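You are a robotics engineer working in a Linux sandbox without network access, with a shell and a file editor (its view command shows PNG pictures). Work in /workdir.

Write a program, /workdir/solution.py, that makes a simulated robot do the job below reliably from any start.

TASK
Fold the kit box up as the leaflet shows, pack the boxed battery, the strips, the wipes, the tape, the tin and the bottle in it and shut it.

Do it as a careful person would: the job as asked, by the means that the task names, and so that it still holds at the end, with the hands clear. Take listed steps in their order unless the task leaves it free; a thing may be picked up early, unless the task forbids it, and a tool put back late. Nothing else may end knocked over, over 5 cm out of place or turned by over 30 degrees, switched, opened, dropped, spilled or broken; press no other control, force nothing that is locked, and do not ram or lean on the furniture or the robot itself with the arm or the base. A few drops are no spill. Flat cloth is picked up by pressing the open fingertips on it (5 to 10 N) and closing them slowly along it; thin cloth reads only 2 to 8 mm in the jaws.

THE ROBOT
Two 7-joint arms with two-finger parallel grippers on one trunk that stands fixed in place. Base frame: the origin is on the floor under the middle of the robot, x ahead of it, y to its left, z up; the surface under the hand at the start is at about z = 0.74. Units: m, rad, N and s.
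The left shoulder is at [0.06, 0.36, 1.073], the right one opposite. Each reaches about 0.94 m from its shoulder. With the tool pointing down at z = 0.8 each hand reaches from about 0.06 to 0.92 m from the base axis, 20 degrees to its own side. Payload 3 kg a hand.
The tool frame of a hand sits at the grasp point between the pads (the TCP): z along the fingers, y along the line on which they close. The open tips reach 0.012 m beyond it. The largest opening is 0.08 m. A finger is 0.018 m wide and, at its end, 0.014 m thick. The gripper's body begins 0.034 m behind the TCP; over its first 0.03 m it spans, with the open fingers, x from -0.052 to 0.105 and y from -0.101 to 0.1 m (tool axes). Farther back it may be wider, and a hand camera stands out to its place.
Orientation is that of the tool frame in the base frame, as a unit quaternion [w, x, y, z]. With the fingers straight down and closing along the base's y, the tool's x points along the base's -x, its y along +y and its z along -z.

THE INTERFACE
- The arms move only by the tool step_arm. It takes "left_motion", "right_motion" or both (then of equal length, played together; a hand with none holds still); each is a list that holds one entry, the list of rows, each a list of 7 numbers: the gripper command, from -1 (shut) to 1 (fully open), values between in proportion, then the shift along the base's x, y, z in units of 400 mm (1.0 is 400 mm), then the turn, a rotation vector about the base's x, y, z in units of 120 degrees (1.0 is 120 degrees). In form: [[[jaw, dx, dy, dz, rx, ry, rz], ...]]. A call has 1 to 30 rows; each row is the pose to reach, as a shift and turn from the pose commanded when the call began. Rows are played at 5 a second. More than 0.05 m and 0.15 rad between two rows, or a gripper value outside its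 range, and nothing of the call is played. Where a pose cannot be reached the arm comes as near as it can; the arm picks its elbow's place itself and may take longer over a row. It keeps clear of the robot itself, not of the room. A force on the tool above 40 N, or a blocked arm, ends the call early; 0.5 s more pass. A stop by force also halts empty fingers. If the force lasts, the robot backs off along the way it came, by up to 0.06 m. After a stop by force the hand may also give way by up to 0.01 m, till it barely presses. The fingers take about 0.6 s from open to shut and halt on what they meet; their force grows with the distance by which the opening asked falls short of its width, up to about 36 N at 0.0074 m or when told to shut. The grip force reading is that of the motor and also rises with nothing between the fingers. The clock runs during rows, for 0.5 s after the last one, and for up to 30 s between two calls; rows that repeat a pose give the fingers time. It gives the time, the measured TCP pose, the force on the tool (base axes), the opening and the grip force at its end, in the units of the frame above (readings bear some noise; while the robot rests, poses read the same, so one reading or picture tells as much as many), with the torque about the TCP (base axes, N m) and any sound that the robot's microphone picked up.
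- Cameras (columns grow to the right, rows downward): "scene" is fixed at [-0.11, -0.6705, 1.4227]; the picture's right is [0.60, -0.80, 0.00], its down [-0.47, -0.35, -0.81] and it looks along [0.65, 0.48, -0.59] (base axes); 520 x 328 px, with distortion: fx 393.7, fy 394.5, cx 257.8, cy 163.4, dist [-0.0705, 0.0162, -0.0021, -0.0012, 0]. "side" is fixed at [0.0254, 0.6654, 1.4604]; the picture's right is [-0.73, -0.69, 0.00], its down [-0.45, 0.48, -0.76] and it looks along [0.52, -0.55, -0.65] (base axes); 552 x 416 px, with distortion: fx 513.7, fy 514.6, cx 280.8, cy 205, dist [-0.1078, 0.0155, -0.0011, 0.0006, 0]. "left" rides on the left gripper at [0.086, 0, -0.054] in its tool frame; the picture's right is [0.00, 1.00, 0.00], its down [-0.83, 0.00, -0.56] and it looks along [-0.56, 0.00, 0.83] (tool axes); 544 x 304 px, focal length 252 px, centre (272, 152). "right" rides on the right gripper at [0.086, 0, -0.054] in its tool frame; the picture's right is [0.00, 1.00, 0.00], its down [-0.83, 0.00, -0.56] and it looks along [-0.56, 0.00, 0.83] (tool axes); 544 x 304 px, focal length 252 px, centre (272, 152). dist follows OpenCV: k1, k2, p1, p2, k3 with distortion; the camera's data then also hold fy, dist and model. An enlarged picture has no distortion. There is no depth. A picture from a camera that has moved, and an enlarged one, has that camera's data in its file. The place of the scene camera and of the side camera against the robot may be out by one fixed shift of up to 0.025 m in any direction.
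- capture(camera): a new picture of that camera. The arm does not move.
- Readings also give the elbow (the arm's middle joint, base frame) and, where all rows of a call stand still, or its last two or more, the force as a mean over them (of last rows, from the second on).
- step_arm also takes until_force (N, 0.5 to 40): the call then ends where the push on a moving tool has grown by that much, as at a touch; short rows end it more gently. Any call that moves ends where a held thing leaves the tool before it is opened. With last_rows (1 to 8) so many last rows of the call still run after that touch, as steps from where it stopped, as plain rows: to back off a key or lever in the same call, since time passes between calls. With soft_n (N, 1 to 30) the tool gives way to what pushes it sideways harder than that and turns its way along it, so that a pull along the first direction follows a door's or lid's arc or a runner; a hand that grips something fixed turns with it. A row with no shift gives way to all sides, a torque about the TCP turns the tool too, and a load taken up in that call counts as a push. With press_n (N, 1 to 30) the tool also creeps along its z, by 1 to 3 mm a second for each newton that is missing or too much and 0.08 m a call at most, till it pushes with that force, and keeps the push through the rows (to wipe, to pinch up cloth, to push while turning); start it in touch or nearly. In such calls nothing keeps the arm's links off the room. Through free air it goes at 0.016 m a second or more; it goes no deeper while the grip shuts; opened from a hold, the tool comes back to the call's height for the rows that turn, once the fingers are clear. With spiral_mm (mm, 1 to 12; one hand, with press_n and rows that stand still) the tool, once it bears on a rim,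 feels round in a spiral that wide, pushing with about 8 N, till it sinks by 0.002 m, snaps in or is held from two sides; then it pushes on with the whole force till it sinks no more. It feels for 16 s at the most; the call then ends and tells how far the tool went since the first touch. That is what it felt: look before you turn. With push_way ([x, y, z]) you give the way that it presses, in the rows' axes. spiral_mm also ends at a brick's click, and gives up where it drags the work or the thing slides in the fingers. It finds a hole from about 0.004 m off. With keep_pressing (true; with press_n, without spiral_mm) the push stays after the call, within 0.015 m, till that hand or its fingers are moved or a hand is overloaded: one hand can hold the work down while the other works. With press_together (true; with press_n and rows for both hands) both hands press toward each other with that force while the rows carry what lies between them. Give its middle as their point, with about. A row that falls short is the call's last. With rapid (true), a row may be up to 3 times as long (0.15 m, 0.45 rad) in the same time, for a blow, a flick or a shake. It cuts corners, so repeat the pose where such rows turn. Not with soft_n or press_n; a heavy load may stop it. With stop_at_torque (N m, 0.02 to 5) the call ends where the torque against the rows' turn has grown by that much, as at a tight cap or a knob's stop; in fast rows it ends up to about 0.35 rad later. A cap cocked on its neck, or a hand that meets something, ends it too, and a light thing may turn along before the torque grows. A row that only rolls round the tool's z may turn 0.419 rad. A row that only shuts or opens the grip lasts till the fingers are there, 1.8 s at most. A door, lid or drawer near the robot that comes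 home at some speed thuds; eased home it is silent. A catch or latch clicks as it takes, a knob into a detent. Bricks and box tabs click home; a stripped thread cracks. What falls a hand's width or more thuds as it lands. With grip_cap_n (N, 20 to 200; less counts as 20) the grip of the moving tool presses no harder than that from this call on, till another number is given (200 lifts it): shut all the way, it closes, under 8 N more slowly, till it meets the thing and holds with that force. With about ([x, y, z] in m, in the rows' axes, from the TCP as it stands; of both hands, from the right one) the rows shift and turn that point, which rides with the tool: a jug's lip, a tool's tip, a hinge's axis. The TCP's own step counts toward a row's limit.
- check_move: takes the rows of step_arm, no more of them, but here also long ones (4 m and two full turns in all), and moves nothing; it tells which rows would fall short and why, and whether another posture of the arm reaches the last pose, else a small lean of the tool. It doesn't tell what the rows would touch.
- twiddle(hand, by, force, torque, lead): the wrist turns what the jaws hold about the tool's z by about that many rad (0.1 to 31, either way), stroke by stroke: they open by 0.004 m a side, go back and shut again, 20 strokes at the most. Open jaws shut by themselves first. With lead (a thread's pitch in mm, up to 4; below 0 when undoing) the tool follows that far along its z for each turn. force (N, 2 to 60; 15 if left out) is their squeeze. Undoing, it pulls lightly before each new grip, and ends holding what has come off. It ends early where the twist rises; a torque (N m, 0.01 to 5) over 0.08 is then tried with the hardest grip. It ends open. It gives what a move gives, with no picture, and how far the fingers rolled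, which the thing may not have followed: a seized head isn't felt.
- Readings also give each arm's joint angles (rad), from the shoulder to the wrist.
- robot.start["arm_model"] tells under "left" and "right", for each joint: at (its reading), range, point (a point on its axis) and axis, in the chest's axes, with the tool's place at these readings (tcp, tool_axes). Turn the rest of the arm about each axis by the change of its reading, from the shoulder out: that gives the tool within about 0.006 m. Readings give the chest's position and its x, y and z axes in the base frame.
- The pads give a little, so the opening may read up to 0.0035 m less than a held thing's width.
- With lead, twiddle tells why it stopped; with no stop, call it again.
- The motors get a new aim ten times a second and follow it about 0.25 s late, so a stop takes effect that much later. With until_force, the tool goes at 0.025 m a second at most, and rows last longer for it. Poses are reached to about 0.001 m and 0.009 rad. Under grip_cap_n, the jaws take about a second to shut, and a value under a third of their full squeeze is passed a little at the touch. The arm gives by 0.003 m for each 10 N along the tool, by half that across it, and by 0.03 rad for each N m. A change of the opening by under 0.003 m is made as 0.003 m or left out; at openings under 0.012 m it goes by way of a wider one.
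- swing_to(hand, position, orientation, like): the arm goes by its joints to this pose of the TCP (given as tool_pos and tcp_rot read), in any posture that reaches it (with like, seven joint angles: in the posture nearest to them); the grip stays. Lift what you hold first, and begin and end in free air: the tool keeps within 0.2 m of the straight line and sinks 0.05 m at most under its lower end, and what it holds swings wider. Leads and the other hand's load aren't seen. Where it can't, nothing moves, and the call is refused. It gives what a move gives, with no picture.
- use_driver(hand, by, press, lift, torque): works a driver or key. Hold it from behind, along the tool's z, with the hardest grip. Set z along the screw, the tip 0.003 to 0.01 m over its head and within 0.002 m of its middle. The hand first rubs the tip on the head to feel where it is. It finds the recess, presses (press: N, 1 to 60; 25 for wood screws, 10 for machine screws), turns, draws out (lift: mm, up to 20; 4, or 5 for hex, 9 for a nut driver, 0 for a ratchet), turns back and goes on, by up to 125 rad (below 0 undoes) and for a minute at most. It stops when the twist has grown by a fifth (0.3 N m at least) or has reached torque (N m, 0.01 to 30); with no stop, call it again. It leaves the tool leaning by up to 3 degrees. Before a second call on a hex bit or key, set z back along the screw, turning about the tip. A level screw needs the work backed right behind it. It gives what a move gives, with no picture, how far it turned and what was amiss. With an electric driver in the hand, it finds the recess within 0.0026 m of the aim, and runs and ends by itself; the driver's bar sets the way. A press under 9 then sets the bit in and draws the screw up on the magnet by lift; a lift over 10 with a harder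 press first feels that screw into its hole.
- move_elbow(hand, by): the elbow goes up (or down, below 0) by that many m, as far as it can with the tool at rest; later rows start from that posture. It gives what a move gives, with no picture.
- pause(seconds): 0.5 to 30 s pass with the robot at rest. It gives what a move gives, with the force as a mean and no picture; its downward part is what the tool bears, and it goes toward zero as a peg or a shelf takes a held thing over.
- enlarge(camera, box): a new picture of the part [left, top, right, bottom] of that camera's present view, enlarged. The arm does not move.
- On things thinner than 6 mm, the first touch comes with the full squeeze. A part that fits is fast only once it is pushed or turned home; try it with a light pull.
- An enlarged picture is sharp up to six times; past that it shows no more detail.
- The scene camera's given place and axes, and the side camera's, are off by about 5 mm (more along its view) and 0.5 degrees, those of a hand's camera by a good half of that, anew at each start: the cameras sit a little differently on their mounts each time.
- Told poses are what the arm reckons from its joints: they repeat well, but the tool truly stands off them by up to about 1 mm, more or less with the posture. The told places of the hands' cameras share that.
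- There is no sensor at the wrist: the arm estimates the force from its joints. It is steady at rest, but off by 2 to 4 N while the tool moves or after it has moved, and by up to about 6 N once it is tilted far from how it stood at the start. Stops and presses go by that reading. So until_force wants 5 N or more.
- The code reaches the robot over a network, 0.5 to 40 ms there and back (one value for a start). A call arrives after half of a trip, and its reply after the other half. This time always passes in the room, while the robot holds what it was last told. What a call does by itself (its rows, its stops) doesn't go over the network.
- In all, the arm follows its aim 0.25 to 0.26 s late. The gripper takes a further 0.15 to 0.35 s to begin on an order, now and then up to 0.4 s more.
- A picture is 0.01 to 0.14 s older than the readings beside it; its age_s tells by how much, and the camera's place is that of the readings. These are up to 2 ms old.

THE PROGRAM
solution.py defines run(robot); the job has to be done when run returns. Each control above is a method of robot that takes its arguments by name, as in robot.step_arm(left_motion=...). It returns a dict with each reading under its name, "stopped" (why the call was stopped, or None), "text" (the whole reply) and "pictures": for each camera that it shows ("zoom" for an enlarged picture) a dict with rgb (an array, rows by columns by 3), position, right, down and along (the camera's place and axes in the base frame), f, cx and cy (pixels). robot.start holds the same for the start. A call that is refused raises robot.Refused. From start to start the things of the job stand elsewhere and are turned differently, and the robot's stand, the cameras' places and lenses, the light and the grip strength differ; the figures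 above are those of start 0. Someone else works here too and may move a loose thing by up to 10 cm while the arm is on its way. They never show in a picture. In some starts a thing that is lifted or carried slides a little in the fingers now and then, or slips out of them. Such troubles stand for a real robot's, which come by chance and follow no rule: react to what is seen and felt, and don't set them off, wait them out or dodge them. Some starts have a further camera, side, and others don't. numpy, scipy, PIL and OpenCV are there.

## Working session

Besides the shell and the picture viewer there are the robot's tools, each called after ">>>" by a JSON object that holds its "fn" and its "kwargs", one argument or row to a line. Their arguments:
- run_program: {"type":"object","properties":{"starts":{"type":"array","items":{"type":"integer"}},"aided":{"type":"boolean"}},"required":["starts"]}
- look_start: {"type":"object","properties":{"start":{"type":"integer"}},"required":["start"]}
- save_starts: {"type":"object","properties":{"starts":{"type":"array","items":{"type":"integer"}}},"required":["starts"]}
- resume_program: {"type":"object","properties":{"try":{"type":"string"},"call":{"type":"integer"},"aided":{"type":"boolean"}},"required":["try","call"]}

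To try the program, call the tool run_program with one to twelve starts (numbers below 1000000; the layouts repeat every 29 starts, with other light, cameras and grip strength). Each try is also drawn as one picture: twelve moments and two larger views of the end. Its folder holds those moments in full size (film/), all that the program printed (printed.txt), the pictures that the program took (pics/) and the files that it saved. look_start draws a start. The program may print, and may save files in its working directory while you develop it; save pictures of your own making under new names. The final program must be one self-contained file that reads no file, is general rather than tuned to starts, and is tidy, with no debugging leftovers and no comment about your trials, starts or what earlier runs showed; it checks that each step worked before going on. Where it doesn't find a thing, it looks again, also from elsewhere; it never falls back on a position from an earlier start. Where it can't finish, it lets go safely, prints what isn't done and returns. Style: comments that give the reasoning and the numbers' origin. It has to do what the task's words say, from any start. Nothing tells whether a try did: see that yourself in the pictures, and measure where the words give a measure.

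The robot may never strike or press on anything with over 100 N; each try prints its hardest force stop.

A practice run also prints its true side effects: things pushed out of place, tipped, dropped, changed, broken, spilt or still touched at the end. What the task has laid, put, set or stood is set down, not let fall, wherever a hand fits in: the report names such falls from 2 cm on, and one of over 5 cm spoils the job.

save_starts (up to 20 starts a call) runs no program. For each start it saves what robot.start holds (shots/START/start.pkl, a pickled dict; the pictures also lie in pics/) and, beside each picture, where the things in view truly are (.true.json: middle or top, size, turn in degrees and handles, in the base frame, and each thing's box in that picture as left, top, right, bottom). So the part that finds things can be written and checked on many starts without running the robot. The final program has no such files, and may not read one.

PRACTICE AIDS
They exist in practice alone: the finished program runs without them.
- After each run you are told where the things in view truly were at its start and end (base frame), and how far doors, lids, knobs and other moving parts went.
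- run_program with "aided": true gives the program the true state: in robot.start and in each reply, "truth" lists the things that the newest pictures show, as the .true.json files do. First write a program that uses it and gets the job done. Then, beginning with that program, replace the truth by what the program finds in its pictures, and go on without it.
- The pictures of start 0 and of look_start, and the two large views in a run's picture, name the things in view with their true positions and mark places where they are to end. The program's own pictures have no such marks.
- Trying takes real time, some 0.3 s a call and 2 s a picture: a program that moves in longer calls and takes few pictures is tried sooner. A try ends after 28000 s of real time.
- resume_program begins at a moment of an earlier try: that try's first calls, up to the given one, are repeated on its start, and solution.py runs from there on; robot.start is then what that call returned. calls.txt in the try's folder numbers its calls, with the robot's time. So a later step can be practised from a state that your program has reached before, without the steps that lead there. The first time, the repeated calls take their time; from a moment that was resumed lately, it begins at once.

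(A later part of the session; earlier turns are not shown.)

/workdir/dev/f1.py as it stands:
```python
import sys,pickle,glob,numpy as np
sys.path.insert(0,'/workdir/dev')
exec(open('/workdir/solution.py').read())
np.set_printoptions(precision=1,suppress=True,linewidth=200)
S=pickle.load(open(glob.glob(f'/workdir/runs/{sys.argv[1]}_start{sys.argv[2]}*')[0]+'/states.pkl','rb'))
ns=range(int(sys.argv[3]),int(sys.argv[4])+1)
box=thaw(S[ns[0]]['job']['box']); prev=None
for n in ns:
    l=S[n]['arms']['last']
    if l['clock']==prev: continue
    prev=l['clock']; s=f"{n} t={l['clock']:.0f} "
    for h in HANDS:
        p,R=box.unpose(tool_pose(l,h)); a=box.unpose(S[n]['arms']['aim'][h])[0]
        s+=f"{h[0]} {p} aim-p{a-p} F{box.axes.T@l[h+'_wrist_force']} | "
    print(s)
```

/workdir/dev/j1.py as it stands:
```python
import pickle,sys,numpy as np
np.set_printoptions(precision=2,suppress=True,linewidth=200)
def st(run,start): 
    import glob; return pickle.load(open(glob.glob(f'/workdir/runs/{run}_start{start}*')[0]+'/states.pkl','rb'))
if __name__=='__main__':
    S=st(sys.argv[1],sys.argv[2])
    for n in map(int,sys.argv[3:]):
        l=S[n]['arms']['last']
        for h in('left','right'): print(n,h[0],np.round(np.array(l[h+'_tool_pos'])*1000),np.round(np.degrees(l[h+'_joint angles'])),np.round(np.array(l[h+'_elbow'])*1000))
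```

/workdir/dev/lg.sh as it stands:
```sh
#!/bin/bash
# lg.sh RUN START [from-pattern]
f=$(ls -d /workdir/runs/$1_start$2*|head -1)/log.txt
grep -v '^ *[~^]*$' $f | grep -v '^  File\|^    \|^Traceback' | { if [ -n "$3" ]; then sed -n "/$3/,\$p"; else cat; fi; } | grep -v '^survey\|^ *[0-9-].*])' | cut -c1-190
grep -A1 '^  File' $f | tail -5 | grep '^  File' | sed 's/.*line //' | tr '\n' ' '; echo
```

```bash
cd /workdir; for s in 295 301 305 307 309; do echo "== $s"; dev/lg.sh 075 $s '==== far wing' | sed '/==== back/q' | grep 'holding\|preload\|lifted\|inspect\|UPSET\|down' | cut -c1-170; done; grep -h -A2 'in hand' runs/07[0-5]*/log.txt | grep -v '^--' | paste - - - | awk -F'[][]' '{ split($3,a,","); if (a[1]>2.5 || a[1]<-2.5) print }' | cut -c1-260
```

```text
== 295
#320 holding: t=567 l(77.9,224.5,6.1) F(6,0,28) op0.0 off(1,-1,-0d,tilt0) Rwing=88
#326 down 3.4: t=574 r(-157.9,248.7,1.0) F(-1,0,-1) op0.0 
#330 preload: t=579 r(-151.9,249.1,3.7) F(-20,1,-1) op0.0 l(77.9,225.5,6.1) F(7,-0,28) op0.0 Lwing=4
#331 lifted: t=585 r(-123.1,248.5,23.0) F(-4,2,-0) op0.0 Lwing=11
!!!! UPSET Upset('the far wing did not come up') ['fold_wing', 'fold_panel']
#336 inspect share 1.00 +-0.4 moved [0.6, -0.5],-0.3 err [0.8, 0.8],-0.1 inner=92/88 near wing=96/88 far wing=13
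#345 holding: t=604 l(77.3,223.8,5.9) F(5,-1,28) op0.0 off(-1,-2,-0d,tilt0) 
#355 inspect share 0.99 +-0.4 moved [0.0, -0.5],-0.3 err [0.6, 0.7],0.2 inner=92/88 near wing=96/88
== 301
#325 holding: t=564 l(77.5,224.0,6.1) F(4,-1,28) op0.0 off(1,-1,1d,tilt0) Rwing=89
#331 down 3.5: t=570 r(-157.6,247.9,0.8) F(-1,1,1) op0.0 off(1,-1,1d,tilt0) 
#335 preload: t=575 r(-151.7,248.5,3.7) F(-20,1,0) op0.0 l(77.6,224.3,6.0) F(5,-1,28) op0.0 Lwing=4
#336 lifted: t=581 r(-126.1,248.2,23.0) F(-1,1,2) op0.0 Lwing=13
!!!! UPSET Upset('the far wing did not come up') ['fold_wing', 'fold_panel']
#341 inspect share 0.98 +-0.4 moved [0.7, 0.2],-0.3 err [0.2, 0.8],0.2 top=88/92 inner=92/87 near wing=96/88 far wing=13
#350 holding: t=602 l(77.4,224.1,6.1) F(5,1,27) op0.0 
#360 inspect share 0.97 +-0.4 moved [1.3, -0.7],-0.1 err [0.3, 0.4],0.2 top=88/92 inner=92/87 near wing=96/88 far wing=94
== 305
#419 holding: t=712 l(76.9,224.4,6.1) F(4,-1,26) op0.0 Rwing=90
#425 down 3.5: t=718 r(-156.8,248.0,0.7) F(-2,0,2) op0.0 
#429 preload: t=723 r(-151.4,248.1,3.6) F(-19,1,-1) op0.0 l(76.6,225.0,6.1) F(4,1,28) op0.0 Lwing=4
#430 lifted: t=729 r(-123.1,247.6,22.8) F(-3,0,0) op0.0 Lwing=12
!!!! UPSET Upset('the far wing did not come up') ['fold_wing', 'fold_panel']
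#435 inspect share 0.97 +-0.4 moved [1.1, -1.1],-0.3 err [0.7, -0.3],0.0 top=88/93 inner=92/86 near wing=96/90 far wing=13
#444 holding: t=749 l(77.5,224.1,6.1) F(6,-2,28) op0.0 off(-2,-1,-1d,tilt0) 
#454 inspect share 0.97 +-0.4 moved [-0.2, -2.2],-0.7 err [1.0, -0.3],-0.1 top=88/93 inner=92/86 near wing=96/88
== 307
#297 holding: t=523 l(78.1,224.3,6.5) F(5,2,26) op0.0 off(0,-2,0d,tilt0) Rwing=87
#303 down 3.4: t=530 r(-157.8,247.1,1.0) F(-1,1,-1) op0.0 off(1,-1,0d,tilt0) 
#307 preload: t=535 r(-152.0,248.7,4.3) F(-21,1,-1) op0.0 l(78.2,225.2,6.5) F(6,2,27) op0.0 Lwing=4
#308 lifted: t=540 r(-140.4,248.7,30.1) F(-19,2,8) op0.0 Lwing=41
#317 inspect share 0.97 +-0.4 moved [-0.5, 1.2],-0.4 err [-0.4, 1.4],0.3 near wing=96/87 far wing=94
== 309
#344 holding: t=587 l(77.2,224.0,6.1) F(5,-1,27) op0.0 Rwing=89
#350 down 3.2: t=593 r(-156.1,247.3,0.9) F(0,0,4) op0.0 
#354 preload: t=598 r(-151.4,248.8,4.2) F(-19,-0,1) op0.0 l(77.4,224.9,6.1) F(6,1,28) op0.0 Lwing=5
#355 lifted: t=604 r(-138.9,248.9,31.1) F(-17,3,13) op0.0 Lwing=44
#364 inspect share 0.97 +-0.4 moved [0.3, 0.3],-0.4 err [-0.2, 0.5],-0.0 inner=92/88 top=88/92 near wing=96/89
in hand tape [(0.69, [3.7, -0.5, 0.0], -88)]	#444 set: t=786 r(53.2,-51.1,9.8) F(-1,-1,-1) op43.6 off(1,2,-0d,tilt0) 	  seen tape [(0.92, [0.9, 3.2, 0.0], 0)] ([53.0, -48.0, 13.0], 0)
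in hand tin []	#461 set: t=811 l(53.7,53.9,10.8) F(1,-2,-1) op38.8 	  seen tin [] ([53.0, 54.0, 12.0], 0)
in hand bottle []	#478 set: t=838 r(-59.6,39.9,10.2) F(-0,0,-1) op29.2 	  seen bottle [(0.79, [-1.2, -1.0, 0.0], 0)] ([-60.0, 40.0, 12.0], 0)
in hand tin []	#98 set: t=159 l(50.8,-237.7,6.6) F(1,2,2) op38.9 	#104 inspect share 0.96 +-0.4 moved [0.0, -0.1],-0.0 err [-0.4, 0.3],-0.2 
in hand battery [(0.62, [-2.9, 0.4, 0.0], 1)]	#381 set: t=700 l(-37.3,-26.4,10.1) F(0,0,2) op47.5 back=37	  seen battery [(0.96, [3.2, -1.3, 0.5], 0)] ([-39.0, -26.0, 11.0], 0)
in hand tin []	#450 set: t=804 l(53.7,53.8,10.0) F(1,1,2) op38.9 	  seen tin [] ([55.0, 54.0, 12.0], 0)
in hand bottle []	#469 set: t=832 r(-60.1,40.1,10.6) F(1,-0,1) op29.4 	  seen bottle [(0.84, [-2.2, -2.0, 0.0], 0)] ([-60.0, 37.0, 12.0], 0)
in hand battery []	#361 set: t=669 l(-40.5,-26.6,10.3) F(0,-0,0) op47.4 off(1,-2,-0d,tilt0) back=36	  seen battery [(0.94, [2.6, -1.2, 0.5], 0)] ([-41.0, -27.0, 11.0], 0)
in hand tape [(0.59, [3.2, -1.5, 0.0], -87)]	#457 set: t=818 r(52.7,-50.0,10.1) F(-1,0,2) op42.2 	  seen tape [(0.6, [0.5, 0.6, 0.0], 0)] ([53.0, -51.0, 13.0], 0)
in hand tin []	#475 set: t=846 l(54.1,54.1,10.9) F(-0,-0,3) op38.9 off(2,-3,0d,tilt0) 	  seen tin [(0.59, [-3.0, -0.5, 0.0], 0)] ([55.0, 54.0, 12.0], 0)
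in hand bottle []	#492 set: t=873 r(-61.0,39.7,10.6) F(-1,-1,-1) op29.2 	  seen bottle [(0.84, [-0.6, -0.6, 0.0], -2)] ([-61.0, 37.0, 12.0], 0)
in hand battery []	#183 set: t=340 l(96.2,-296.8,7.4) F(-0,1,1) op47.5 	#189 inspect share 0.97 +-0.4 moved [-0.3, -0.2],-0.0 err [0.9, -0.0],0.2 top=11/6
in hand battery []	#401 set: t=736 l(-40.1,-25.5,10.2) F(1,-0,0) op47.5 back=36	  seen battery [(0.94, [2.6, -1.1, 0.5], 0)] ([-40.0, -26.0, 11.0], 0)
in hand strips [(0.63, [6.7, -0.2, 0.0], 2)]	#420 set: t=767 r(-5.3,33.1,14.3) F(-3,2,-1) op38.4 	  seen strips [(0.82, [0.3, 2.0, 0.0], 0)] ([-5.0, 34.0, 11.0], 0)
in hand tin []	#475 set: t=852 l(53.7,54.0,9.6) F(1,0,1) op39.1 	  seen tin [(0.72, [0.1, -0.1, 0.0], 0)] ([53.0, 57.0, 12.0], 0)
in hand bottle []	#493 set: t=880 r(-60.5,39.7,10.6) F(-2,2,0) op29.4 	  seen bottle [(0.85, [-0.5, -1.5, 0.0], 0)] ([-61.0, 36.0, 12.0], 0)
in hand wipes [(0.65, [6.4, 2.0, 0.0], -2)]	#477 set: t=840 l(42.9,5.1,13.3) F(-2,-1,8) op44.8 off(-2,-1,0d,tilt0) 	  seen wipes [(0.91, [1.6, -0.9, 0.0], 0)] ([44.0, 5.0, 12.0], 0)
in hand tin []	#512 set: t=892 l(53.7,54.3,9.6) F(-2,-1,1) op39.0 	  seen tin [(0.71, [-0.3, 0.5, 0.0], 0)] ([54.0, 58.0, 12.0], 0)
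in hand bottle []	#529 set: t=919 r(-60.3,40.3,11.0) F(0,-1,0) op29.5 	  seen bottle [(0.72, [-1.6, 1.6, 0.0], -3)] ([-61.0, 41.0, 12.0], 0)
in hand tape [(0.66, [3.2, -0.2, 0.0], 90)]	#491 set: t=876 r(53.2,-49.9,10.0) F(2,-1,-0) op43.2 	  seen tape [] ([53.0, -49.0, 13.0], 0)
in hand tin []	#509 set: t=906 l(53.2,53.8,11.6) F(1,-2,3) op38.7 	  seen tin [] ([53.0, 54.0, 12.0], 0)
in hand bottle []	#526 set: t=935 r(-60.0,39.0,12.2) F(5,0,7) op29.5 	  seen bottle [(0.81, [-1.1, 2.9, 0.0], -2)] ([-61.0, 40.0, 12.0], 0)
in hand tape [(0.68, [3.2, 0.1, 0.0], 0)]	#270 set: t=471 r(-124.7,460.9,7.9) F(0,2,1) op42.9 off(-1,-1,-0d,tilt0) 	#276 inspect share 0.97 +-0.4 moved [0.1, -0.2],0.0 err [0.9, 1.1],-0.2 top=88/92 inner=92/87
in hand battery []	#406 set: t=733 l(-40.1,-25.7,10.0) F(-1,2,1) op47.4 top=90 back=36	  seen battery [(0.95, [2.0, -0.5, 0.5], 0)] ([-41.0, -26.0, 11.0], 0)
in hand tin []	#476 set: t=838 l(53.7,54.0,11.0) F(-0,-0,4) op38.7 	  seen tin [(0.59, [-3.0, 1.4, 0.0], 0)] ([54.0, 56.0, 12.0], 0)
in hand bottle []	#506 set: t=884 r(-60.4,40.0,19.5) F(-1,1,1) op29.1 	  seen bottle [(0.75, [-1.1, 0.6, 0.0], -3)] ([-61.0, 41.0, 12.0], 0)
in hand tin []	#435 set: t=784 l(53.7,54.1,10.2) F(1,-0,-0) op38.9 	  seen tin [(0.58, [-3.0, -0.9, 0.0], 0)] ([53.0, 55.0, 12.0], 0)
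in hand bottle []	#453 set: t=814 r(-60.5,39.5,10.6) F(1,-0,1) op29.5 	  seen bottle [(0.82, [-0.6, 0.1, 0.0], 1)] ([-60.0, 38.0, 12.0], 0)
in hand tin []	#159 set: t=284 l(67.8,-335.7,8.1) F(0,-1,-1) op38.9 	#165 inspect share 0.99 +-0.4 moved [0.0, -0.0],-0.0 err [1.0, 0.2],-0.0 near side=81/88
in hand tape [(0.62, [2.7, -0.6, 0.0], -88)]	#477 set: t=861 r(52.5,-49.7,10.2) F(-1,2,3) op42.5 	  seen tape [(0.89, [1.3, 3.0, 0.0], 0)] ([54.0, -49.0, 13.0], 0)
in hand tin []	#494 set: t=886 l(53.0,54.2,11.1) F(2,1,-1) op38.9 	  seen tin [(0.61, [-4.2, 1.0, 0.0], 0)] ([53.0, 56.0, 12.0], 0)
in hand bottle []	#511 set: t=913 r(-60.8,39.9,9.7) F(-2,1,2) op29.6 	  seen bottle [(0.81, [-0.4, -1.8, 0.0], 1)] ([-59.0, 37.0, 12.0], 0)
in hand tin []	#568 set: t=986 l(53.6,54.5,9.7) F(1,-0,1) op38.8 	  seen tin [(0.76, [1.1, 0.4, 0.0], 0)] ([53.0, 55.0, 12.0], 0)
in hand bottle []	#586 set: t=1015 r(-60.6,40.1,9.9) F(-2,0,2) op29.6 off(-0,2,-0d,tilt0) 	  seen bottle [(0.73, [-1.0, 2.4, 0.0], -3)] ([-60.0, 39.0, 12.0], 0)
in hand battery [(0.54, [-2.6, 1.0, 0.0], 0)]	#364 set: t=674 l(-37.4,-26.2,10.6) F(1,3,1) op47.5 back=36	  seen battery [(0.95, [2.8, -1.4, 0.5], -1)] ([-38.0, -26.0, 11.0], 0)
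in hand tin []	#431 set: t=781 l(53.1,54.4,10.7) F(1,2,-0) op38.9 off(0,-2,-0d,tilt0) 	  seen tin [] ([54.0, 55.0, 12.0], 0)
in hand bottle [(0.55, [-67.9, 5.8, 0.0], 13)]	#449 set: t=809 r(-276.0,430.0,9.9) F(-3,1,-1) op29.4 off(0,-2,-0d,tilt0) 	grasp bottle [ 815. -388.  749.] 180 cost 0.0 right 180 52.0 True
in hand bottle []	#465 set: t=832 r(-60.1,40.9,10.4) F(-2,1,-1) op29.4 	  seen bottle [(0.72, [-0.4, 0.0, 0.0], 0)] ([-60.0, 39.0, 12.0], 0)
in hand battery []	#386 set: t=702 l(-40.6,-25.3,10.3) F(-2,1,2) op47.5 back=36	  seen battery [(0.95, [2.7, 1.0, 0.5], 0)] ([-40.0, -25.0, 11.0], 0)
in hand tape [(0.66, [2.9, -1.8, 0.0], 87)]	#450 set: t=798 r(52.8,-50.2,10.0) F(-1,-1,2) op43.0 	  seen tape [(0.68, [-0.6, 0.4, 0.0], 0)] ([53.0, -49.0, 13.0], 0)
in hand tin []	#467 set: t=824 l(53.4,54.5,9.8) F(-1,1,1) op38.8 	  seen tin [(0.67, [-0.1, 0.6, 0.0], 0)] ([53.0, 56.0, 12.0], 0)
in hand bottle []	#485 set: t=854 r(-59.9,39.2,13.3) F(-1,-2,8) op29.5 	  seen bottle [(0.72, [-2.4, -0.9, 0.0], -1)] ([-60.0, 38.0, 12.0], 0)
in hand tin []	#480 set: t=842 l(54.0,54.2,10.2) F(2,-1,3) op38.9 	  seen tin [(0.6, [-2.4, 0.3, 0.0], 0)] ([54.0, 56.0, 12.0], 0)
in hand bottle []	#496 set: t=868 r(-208.7,475.2,10.8) F(2,-0,1) op29.5 	grasp bottle [ 705. -320.  749.] 180 cost 0.0 right 180 52.0 True
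in hand bottle []	#511 set: t=891 r(-60.0,39.3,10.0) F(-0,1,3) op29.3 	  seen bottle [(0.81, [0.0, -1.6, 0.0], 0)] ([-60.0, 36.0, 12.0], 0)
in hand tape [(0.64, [9.8, -1.4, 0.0], -85)]	#449 set: t=806 r(52.2,-57.0,15.7) F(-0,0,3) op42.2 	  seen tape [(0.79, [2.5, 2.1, 0.0], 0)] ([53.0, -56.0, 13.0], 0)
```

```bash
cd /workdir; for s in 290 291 296 302; do echo "== $s"; dev/lg.sh 074 $s '==== front' | sed '/engaged/q' | grep 'preload\|lifted\|inspect\|UPSET\|down\|STOP\|engaged' | cut -c1-170; done; ls runs/074_start290; grep -n -A22 'def raise_front' runs/074_start290/*.py | head -40; python3 dev/f1.py 075 299 238 243
```

```text
== 290
#176 down 3.4: t=314 l(0.2,-212.5,0.8) F(2,-1,-2) op0.4 
#179 preload: t=318 l(-0.0,-207.3,1.2) F(-0,-12,-1) op0.0 r(-0.3,18.7,3.4) F(0,5,26) op0.0 
#180 lifted: t=322 l(0.1,-194.9,44.5) F(2,-9,0) op0.0 inner=13 top=14 front=12
   #182 STOP stopped in row 3 (right hand): the force on the tool passed its limit at 40 N (the readings are from after the stop); the commanded pose is now the measured 
!!!! UPSET Upset('stopped in row 3 (right hand): the force on the tool passed its limit at 40 N (the readings are from af ['fold_front', 'raise_front', 'move', 'play']
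#187 inspect share 0.97 +-0.5 moved [2.0, -1.6],0.1 err [1.1, -1.1],0.4 top=12/-1 inner=-16/-0
#202 down 3.4: t=349 l(0.2,-212.4,1.2) F(1,-1,-1) op0.4 
#205 preload: t=352 l(0.0,-207.1,1.1) F(-2,-11,-1) op0.0 r(-0.1,19.2,3.6) F(0,4,25) op0.0 
#206 lifted: t=357 l(0.2,-194.3,44.2) F(2,-12,1) op0.0 inner=13 top=14 front=12
#213 down 3.0: t=366 l(0.1,-212.8,0.7) F(1,-1,0) op0.4 inner=0 top=-0 front=0
#216 preload: t=370 l(0.2,-207.2,1.1) F(2,-11,1) op0.0 r(-0.2,19.2,3.6) F(0,4,25) op0.0 
#217 lifted: t=376 l(0.2,-172.7,74.0) F(3,-8,2) op0.0 inner=14 top=18 front=30
#222 inspect share 0.98 +-0.4 moved [1.8, -0.8],0.0 err [0.3, -1.7],0.8 top=11/4 front=8/10 inner=1/-1
#235 engaged 1.9: t=399 l(0.2,-203.4,11.7) F(0,-5,-0) op0.0 off(1,2,-0d,tilt0) 
== 291
#175 down 3.2: t=309 l(0.5,-212.0,0.9) F(1,1,1) op0.7 
#178 preload: t=312 l(0.1,-207.3,0.7) F(3,-11,2) op0.0 r(0.4,19.9,3.4) F(1,4,25) op0.0 
#179 lifted: t=316 l(0.1,-193.6,44.8) F(3,-10,2) op0.0 inner=14 top=19 front=10
#186 down 3.6: t=326 l(-0.1,-213.1,1.0) F(0,-0,2) op0.7 inner=-2 top=4 front=-0
#189 preload: t=330 l(0.2,-207.5,1.0) F(1,-11,1) op0.0 r(0.5,19.8,3.4) F(2,4,24) op0.0 
#190 lifted: t=336 l(-0.2,-171.4,74.1) F(2,-4,2) op0.0 inner=12 top=21 front=32
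#195 inspect share 0.97 +-0.4 moved [1.1, 0.2],0.2 err [-0.1, 0.7],0.0 front=13/12 top=2/7 inner=3/-0
#208 engaged 1.3: t=359 l(-0.2,-204.0,14.5) F(0,-6,2) op0.0 
== 296
#157 down 3.5: t=284 l(0.2,-212.2,1.0) F(1,-1,-2) op0.0 off(1,-2,0d,tilt0) 
#160 preload: t=287 l(0.3,-207.8,0.9) F(1,-11,-3) op0.0 r(-0.1,20.7,3.9) F(1,5,25) op0.0 off(1,-2,0d,tilt0) 
#161 lifted: t=291 l(0.3,-195.3,44.5) F(3,-9,-0) op0.0 off(1,-2,0d,tilt0) inner=14 top=15 front=11
#168 down 3.4: t=301 l(0.0,-212.8,0.6) F(0,-0,-1) op0.0 off(1,-2,0d,tilt0) inner=0 top=-0 front=0
#171 preload: t=304 l(-0.1,-207.7,1.1) F(-0,-13,-2) op0.0 r(0.1,20.5,3.9) F(1,5,24) op0.0 off(1,-2,0d,tilt0) 
#172 lifted: t=311 l(-1.2,-171.1,74.0) F(2,-2,-2) op0.0 off(1,-2,0d,tilt0) inner=-2 top=4 front=2
#177 inspect share 0.99 +-0.4 moved [2.0, 0.7],0.2 err [0.5, 1.2],0.1 near side=89/85 front=3/2 top=2/4
!!!! UPSET Upset('the front wall did not come up') ['fold_front']
#182 inspect share 0.98 +-0.4 moved [-0.4, 0.1],-0.1 err [0.1, 1.3],0.1 near side=89/85 front=-1/2 inner=1/-2 top=9/4
#197 down 3.5: t=345 l(0.5,-211.1,0.8) F(0,-1,-2) op0.0 
#200 preload: t=348 l(0.5,-205.3,0.8) F(1,-11,-2) op0.0 r(0.3,19.2,3.8) F(0,6,26) op0.0 
#201 lifted: t=352 l(0.6,-191.3,43.8) F(1,-6,-2) op0.0 inner=9 top=18 front=16
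#208 down 3.3: t=362 l(0.7,-211.9,1.1) F(-1,-0,-1) op0.0 off(1,-1,0d,tilt0) inner=-2 top=4 front=2
#211 preload: t=366 l(0.6,-205.5,1.1) F(1,-11,1) op0.0 r(0.4,19.1,3.8) F(0,4,25) op0.0 off(1,-1,0d,tilt0) 
#212 lifted: t=372 l(0.5,-169.9,74.0) F(-0,-4,-3) op0.0 inner=9 top=18 front=37
#217 inspect share 0.98 +-0.4 moved [2.2, 1.3],0.2 err [0.2, 1.3],0.2 near side=89/85 front=17/14 top=2/6
#230 engaged 2.0: t=395 l(0.3,-202.1,19.0) F(0,-6,1) op0.0 
== 302
#157 down 3.4: t=286 l(0.8,-212.4,1.1) F(0,0,0) op0.0 
#160 preload: t=290 l(0.3,-207.4,1.5) F(-1,-12,-0) op0.0 r(-0.3,19.8,3.5) F(1,5,25) op0.0 
#161 lifted: t=294 l(0.1,-194.4,44.7) F(0,-10,2) op0.0 inner=14 top=15 front=12
#168 down 3.3: t=303 l(-0.7,-212.6,1.0) F(1,-0,2) op0.0 inner=-0 top=-0 front=0
#171 preload: t=306 l(-0.5,-207.6,0.6) F(1,-12,1) op0.0 r(-0.4,19.8,3.5) F(1,5,25) op0.0 
#172 lifted: t=313 l(-0.5,-170.0,73.7) F(-0,-1,-1) op0.0 top=4 front=4
#177 inspect share 0.97 +-0.4 moved [0.9, -0.1],0.2 err [0.1, 0.1],0.1 front=-0/4 top=11/4 inner=5/-2
#190 engaged 3.0: t=336 l(0.3,-204.2,2.5) F(-1,-6,0) op0.0 off(-0,2,-0d,tilt0) 
calls.txt
film
film.png
log.txt
pics
printed.txt
solution.py
states.pkl
views.pkl
1266:    def raise_front(self):
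1267-        """Front wall, wall top and inner wall lie as one chain. Lifted by its end and held, it stays 25 mm up."""
1268-        arms, hand, R, part = self.arms, self.F, attitude(0), TIP - [0, 13, 0]
1269-        self.hold_for(self.B, 0, 20, attitude(0, 10, 90), 25, hand, (0, -200), R)
1270-        at = self.box.pose
1271-        # At first the edge lies at the very fingertip and soon slips off. After a first, low lift it meets the finger higher up.
1272-        for height, seconds in ((43, 1), (73, 3)):
1273-            self.meet_edge(hand, self.B, np.array([0, -194.3, 0]), -90, R, part, 12)
1274-            # A steady push would buckle the 105 mm chain. Bowed by 3 mm, it keeps up 10 N by its own spring.
1275-            p = self.tip(hand, part)[0]
1276-            arms.move(hand, *[at(p + [0, 105 - np.sqrt(105 ** 2 - h * h) + 3 * min(1, h / 40) ** 1.2, h], R, part)
1277-                              for h in [1, 2, 3, 4, 6, 8, *range(10, height + 1, 3)]])
1278-            show(self, 'lifted', hand)  # DEV
1279-            arms.pause(seconds)
1280-            p = self.tip(hand, part)[0]
1281-            arms.move(hand, at(p + [0, -4, 8], R, part), at([0, -225, p[2] + 8], R, part), step=20, free=True)
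1282-
1283-    def roll_front(self):
1284-        """Pushes the front wall up, then the wall top and the inner wall over the ears and down into the tray."""
1285-        arms, hand, rest = self.arms, self.F, self.chain()
1286-        start = sum(rest)
1287-
1288-        def pushing(slope, inward=0):
238 t=417 l [  -0.1 -209.5    0.1] aim-p[0.1 2.7 0.6] F[ 4.1 -7.7  7.5] | r [-0.4 19.2  2.8] aim-p[ 4.4  0.3 -6.1] F[ 1.5  5.1 24. ] | 
239 t=418 l [  -0.2 -208.5    0.3] aim-p[0.2 1.9 0.4] F[ 0.8 -7.4  6.5] | r [-0.4 19.2  2.8] aim-p[ 4.4  0.3 -6.1] F[ 1.5  4.8 23.8] | 
240 t=419 l [   0.  -207.6    0.2] aim-p[-0.   2.9  0.5] F[  3.7 -11.6   7.9] | r [-0.4 19.2  2.8] aim-p[ 4.4  0.3 -6.1] F[ 1.4  4.9 23.9] | 
241 t=425 l [  -0.5 -178.2   62.1] aim-p[0. 0. 0.] F[ 1.5 -1.8  0.6] | r [ 0.3 17.4  5.4] aim-p[0. 0. 0.] F[ 2.3 -1.7  6.5] | 
242 t=427 l [  -0.3 -178.5   61.8] aim-p[-0.2  0.3  0.3] F[ 1.1 -2.4  0.3] | r [ 0.9 16.3  7.9] aim-p[-0.7  1.  -2.5] F[ 3.3 -1.9  6.9] | 
243 t=429 l [   0.2 -178.4   91.1] aim-p[0. 0. 0.] F[ 1.2 -1.1 -1.4] | r [ 0.9 16.3  7.9] aim-p[-0.7  1.  -2.5] F[ 3.  -2.1  6.7] | 
```

```bash
cd /workdir; dev/lg.sh 075 298 '==== near wing' | head -30; python3 dev/j1.py 075 298 318 324 330 331 332 333;  dev/lg.sh 075 308 '==== near wing' | head -24; dev/lg.sh 075 325 '==== flap' | head -14; python3 dev/f1.py 075 325 250 255
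```

```text
==== near wing #309 t=525
plan [511. 146.] 177 [] -8.5
#312 check share 0.96 +-1.0 moved [-0.1, 0.1],0.2 err [1.0, 0.1],0.1
#318 holding: t=537 l(-82.3,223.4,6.2) F(-4,1,27) op0.0 flap=74
#319 check share 0.88 +-1.5 moved [0.3, -0.3],-0.1 err [1.3, -0.1],0.0
#324 down 3.0: t=544 r(162.1,248.2,0.8) F(1,-0,-0) op0.0 
#328 preload: t=549 r(155.5,248.2,0.7) F(16,0,3) op0.0 l(-82.9,223.6,6.2) F(-4,1,26) op0.0 
#329 lifted: t=555 r(149.0,248.8,21.8) F(16,1,2) op0.0 Rwing=31
#332 58: t=562 r(138.2,274.2,28.3) F(7,1,1) op0.0 Rwing=54
   #333 right hand out of reach, approached as far as the arm can: row 10 (row 10: the arm would meet the other arm; short by 0.004 m and 0.0 rad)
!!!! UPSET Upset('out of reach') ['fold_wing', 'fold_panel', 'move', 'play']
==== near wing #333 t=564
#338 inspect share 0.97 +-0.4 moved [-8.7, -3.6],5.0 err [1.4, 0.5],-0.2 inner=92/86 top=88/93 near wing=73/71
plan [532.  36.] 180 [] 0.1
#342 check share 0.94 +-0.5 moved [0.2, -1.2],0.1 err [1.6, -0.7],-0.1
#344 pinched: t=582 r(109.0,50.0,21.5) F(1,2,0) op2.6 off(1,1,0d,tilt5) Rwing=71
#345 slid: t=588 r(108.7,49.7,22.9) F(-0,0,-0) op2.6 off(1,0,0d,tilt5) 
#349 inspect share 0.97 +-0.4 moved [1.3, 0.4],0.2 err [1.3, 0.4],0.0 inner=92/86 front=88/89 top=88/93
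plan [531.  36.] 180 [] -9.9
#352 check share 0.86 +-0.9 moved [-0.3, 0.2],0.2 err [1.0, 0.6],0.1
#358 holding: t=605 l(-83.0,224.1,6.2) F(-2,-0,28) op0.0 
#359 check share 0.87 +-1.3 moved [0.4, -0.2],-0.0 err [1.4, 0.4],0.1
#361 58: t=608 r(130.5,273.0,27.7) F(-0,0,0) op0.0 
#362 folded: t=611 r(87.1,273.5,11.9) F(2,3,3) op0.0 Rwing=162
#367 inspect share 0.98 +-0.4 moved [0.5, -0.5],-0.1 err [0.9, 0.9],0.0 inner=92/86 front=88/89 top=88/93 near wing=120/96
==== far wing #367 t=624
plan [530.  36.] 180 [] -10.0
#370 check share 0.90 +-1.2 moved [-0.9, -0.2],0.0 err [0.0, 0.7],0.0
#376 holding: t=636 l(77.0,224.2,6.2) F(4,0,26) op0.0 Rwing=89
#377 check share 0.95 +-1.4 moved [-0.2, -0.4],-0.1 err [-0.2, 0.3],-0.0
318 l [584. -76. 757.] [ 32.  47.   8. 101.  34.  21. -86.] [ 299.  199. 1227.]
318 r [344. -94. 843.] [ 17.   3.  25. 158.  -4.  19. -41.] [ 136. -300. 1385.]
324 l [584. -76. 757.] [ 32.  47.   8. 101.  34.  21. -86.] [ 299.  199. 1227.]
324 r [338. -95. 753.] [ 30.  22.   6. 154. -29.   5. -21.] [ 222. -254. 1336.]
330 l [584. -76. 757.] [ 32.  47.   8. 101.  34.  21. -86.] [ 299.  199. 1227.]
330 r [ 338. -121.  782.] [ 21.  14.  13. 159. -26.   8. -28.] [ 198. -286. 1359.]
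331 l [584. -76. 757.] [ 32.  47.   8. 101.  34.  21. -86.] [ 299.  199. 1227.]
331 r [ 341. -120.  754.] [ 28.  21.   5. 156. -31.   4. -23.] [ 222. -265. 1340.]
332 l [584. -76. 757.] [ 32.  47.   8. 101.  33.  21. -86.] [ 299.  199. 1227.]
332 r [ 361. -122.  780.] [ 18.  16.  14. 156. -25.  10. -31.] [ 210. -289. 1354.]
333 l [584. -76. 757.] [ 32.  47.   8. 101.  33.  21. -86.] [ 299.  199. 1227.]
333 r [ 404. -123.  777.] [ 15.  20.  14. 150. -24.  12. -35.] [ 230. -293. 1344.]
==== near wing #259 t=450
plan [455.  49.] 183 [] -5.0
#262 check share 0.88 +-1.4 moved [1.4, 1.0],0.1 err [1.0, 1.4],0.2
#268 holding: t=463 l(-82.2,224.0,6.4) F(-3,-2,27) op0.0 off(-1,-1,-0d,tilt0) flap=74
#269 check share 0.86 +-1.4 moved [0.8, 0.0],-0.0 err [1.8, 1.4],0.2
#274 down 3.3: t=470 r(161.8,247.2,0.8) F(-2,-1,3) op0.0 off(-2,-1,-0d,tilt0) 
#278 preload: t=475 r(154.2,248.2,1.0) F(17,0,7) op0.0 l(-83.1,224.0,6.5) F(-4,-1,27) op0.0 off(-2,-1,-0d,tilt0) 
#279 lifted: t=481 r(147.0,249.4,22.4) F(15,4,7) op0.0 off(-2,-0,1d,tilt0) Rwing=32
#282 58: t=488 r(135.3,275.5,28.8) F(7,-2,6) op0.0 off(-2,-0,1d,tilt0) Rwing=56
#283 folded: t=491 r(83.7,275.3,10.9) F(5,-2,5) op0.0 Rwing=164
#288 inspect share 0.98 +-0.4 moved [-0.8, -0.6],0.2 err [0.1, 0.9],-0.3 top=88/94 inner=92/86 near wing=78/97
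!!!! UPSET Upset('the near wing stands at 78 degrees') ['fold_wing', 'expect']
==== near wing #288 t=504
#293 inspect share 0.96 +-0.4 moved [-0.0, 0.1],0.1 err [0.1, 1.0],-0.2 top=88/94 inner=92/86 near wing=81/97
plan [454.  48.] 184 [] -4.9
#296 check share 0.87 +-1.2 moved [0.9, 0.7],0.1 err [1.0, 1.7],0.3
#302 holding: t=522 l(-82.2,224.0,6.3) F(-3,-0,27) op0.0 off(-1,-2,0d,tilt0) Rwing=97
#303 check share 0.91 +-1.4 moved [0.9, -0.0],0.0 err [1.9, 1.7],0.3
#305 58: t=524 r(127.5,274.4,27.8) F(-1,-0,4) op0.0 off(-2,-2,0d,tilt0) 
#306 folded: t=527 r(87.4,274.5,11.5) F(1,-1,7) op0.0 off(-2,-2,0d,tilt0) Rwing=162
#311 inspect share 0.98 +-0.4 moved [-1.6, -1.2],-0.1 err [-0.6, 0.6],-0.1 top=88/94 inner=92/86 near wing=118/97
==== far wing #311 t=540
plan [454.  48.] 184 [] -9.3
#314 check share 0.91 +-1.0 moved [-0.7, -0.1],-0.1 err [-1.4, 0.5],-0.4
==== flap #230 t=406
plan [425. 110.] 175 [] -4.5
#233 check share 0.98 +-0.9 moved [0.1, 1.0],-0.1 err [0.8, 0.7],0.2
#239 holding: t=419 l(-0.4,195.9,6.6) F(0,-5,26) op0.0 
#240 check share 0.98 +-1.0 moved [-0.1, -0.1],0.0 err [0.6, 0.7],0.2
#245 down 3.1: t=426 r(0.2,361.6,1.1) F(2,0,1) op0.0 
#249 preload: t=430 r(-0.1,357.2,0.5) F(0,23,4) op0.0 l(-0.2,195.9,6.6) F(0,-6,26) op0.0 
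#250 lifted: t=436 r(-0.0,349.6,25.4) F(1,22,12) op0.0 flap=36
#253 58: t=443 r(0.0,338.1,29.6) F(0,3,3) op0.0 flap=59
   #254 STOP stopped in row 1 (left hand): the arm was blocked (hand on something outside); the commanded pose is now the measured one
!!!! UPSET Upset('stopped in row 1 (left hand): the arm was blocked (hand on something outside); the commanded pose is no ['fold_flap', 'fold_panel', 'move', 'play']
==== flap #254 t=444
#259 inspect share 0.99 +-0.4 moved [0.1, -15.1],0.1 err [0.5, -0.4],0.1 inner=92/89 flap=25/28
plan [427. 124.] 175 [] -5.7
250 t=436 l [ -0.2 195.8   6.6] aim-p[ 2.3  1.3 -6.6] F[ 0.1 -5.9 26.3] | r [ -0.  349.6  25.4] aim-p[ 0.  -5.7 -2.8] F[ 0.9 22.3 12.5] | 
251 t=437 l [ -0.2 195.8   6.6] aim-p[ 2.3  1.3 -6.6] F[ 0.1 -5.4 26.3] | r [  0.2 363.8  32.9] aim-p[0. 0. 0.] F[ 0.7 -1.9  1.6] | 
252 t=439 l [ -0.2 195.8   6.6] aim-p[ 2.3  1.3 -6.6] F[ 0.1 -5.1 26.3] | r [  0.2 361.8   2.7] aim-p[-0.2 -0.5 -0.2] F[-0.4 -1.1 -0.2] | 
253 t=443 l [ -0.2 195.8   6.6] aim-p[ 2.3  1.3 -6.6] F[ 0.2 -5.3 26.6] | r [  0.  338.1  29.6] aim-p[-0.  -0.7 -0.5] F[0.2 2.5 3.2] | 
254 t=444 l [ -0.2 195.8   6.6] aim-p[0. 0. 0.] F[ 0.1 -5.6 26.5] | r [  0.4 339.3  29.2] aim-p[0. 0. 0.] F[-1.2  0.6  1.3] | 
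255 t=446 l [  2.5 197.9  26.3] aim-p[0. 0. 0.] F[-1.2 -0.3 -1.4] | r [  0.1 338.3  29.6] aim-p[ 0.3  1.  -0.4] F[ 0.1 -2.1  2.3] | 
```

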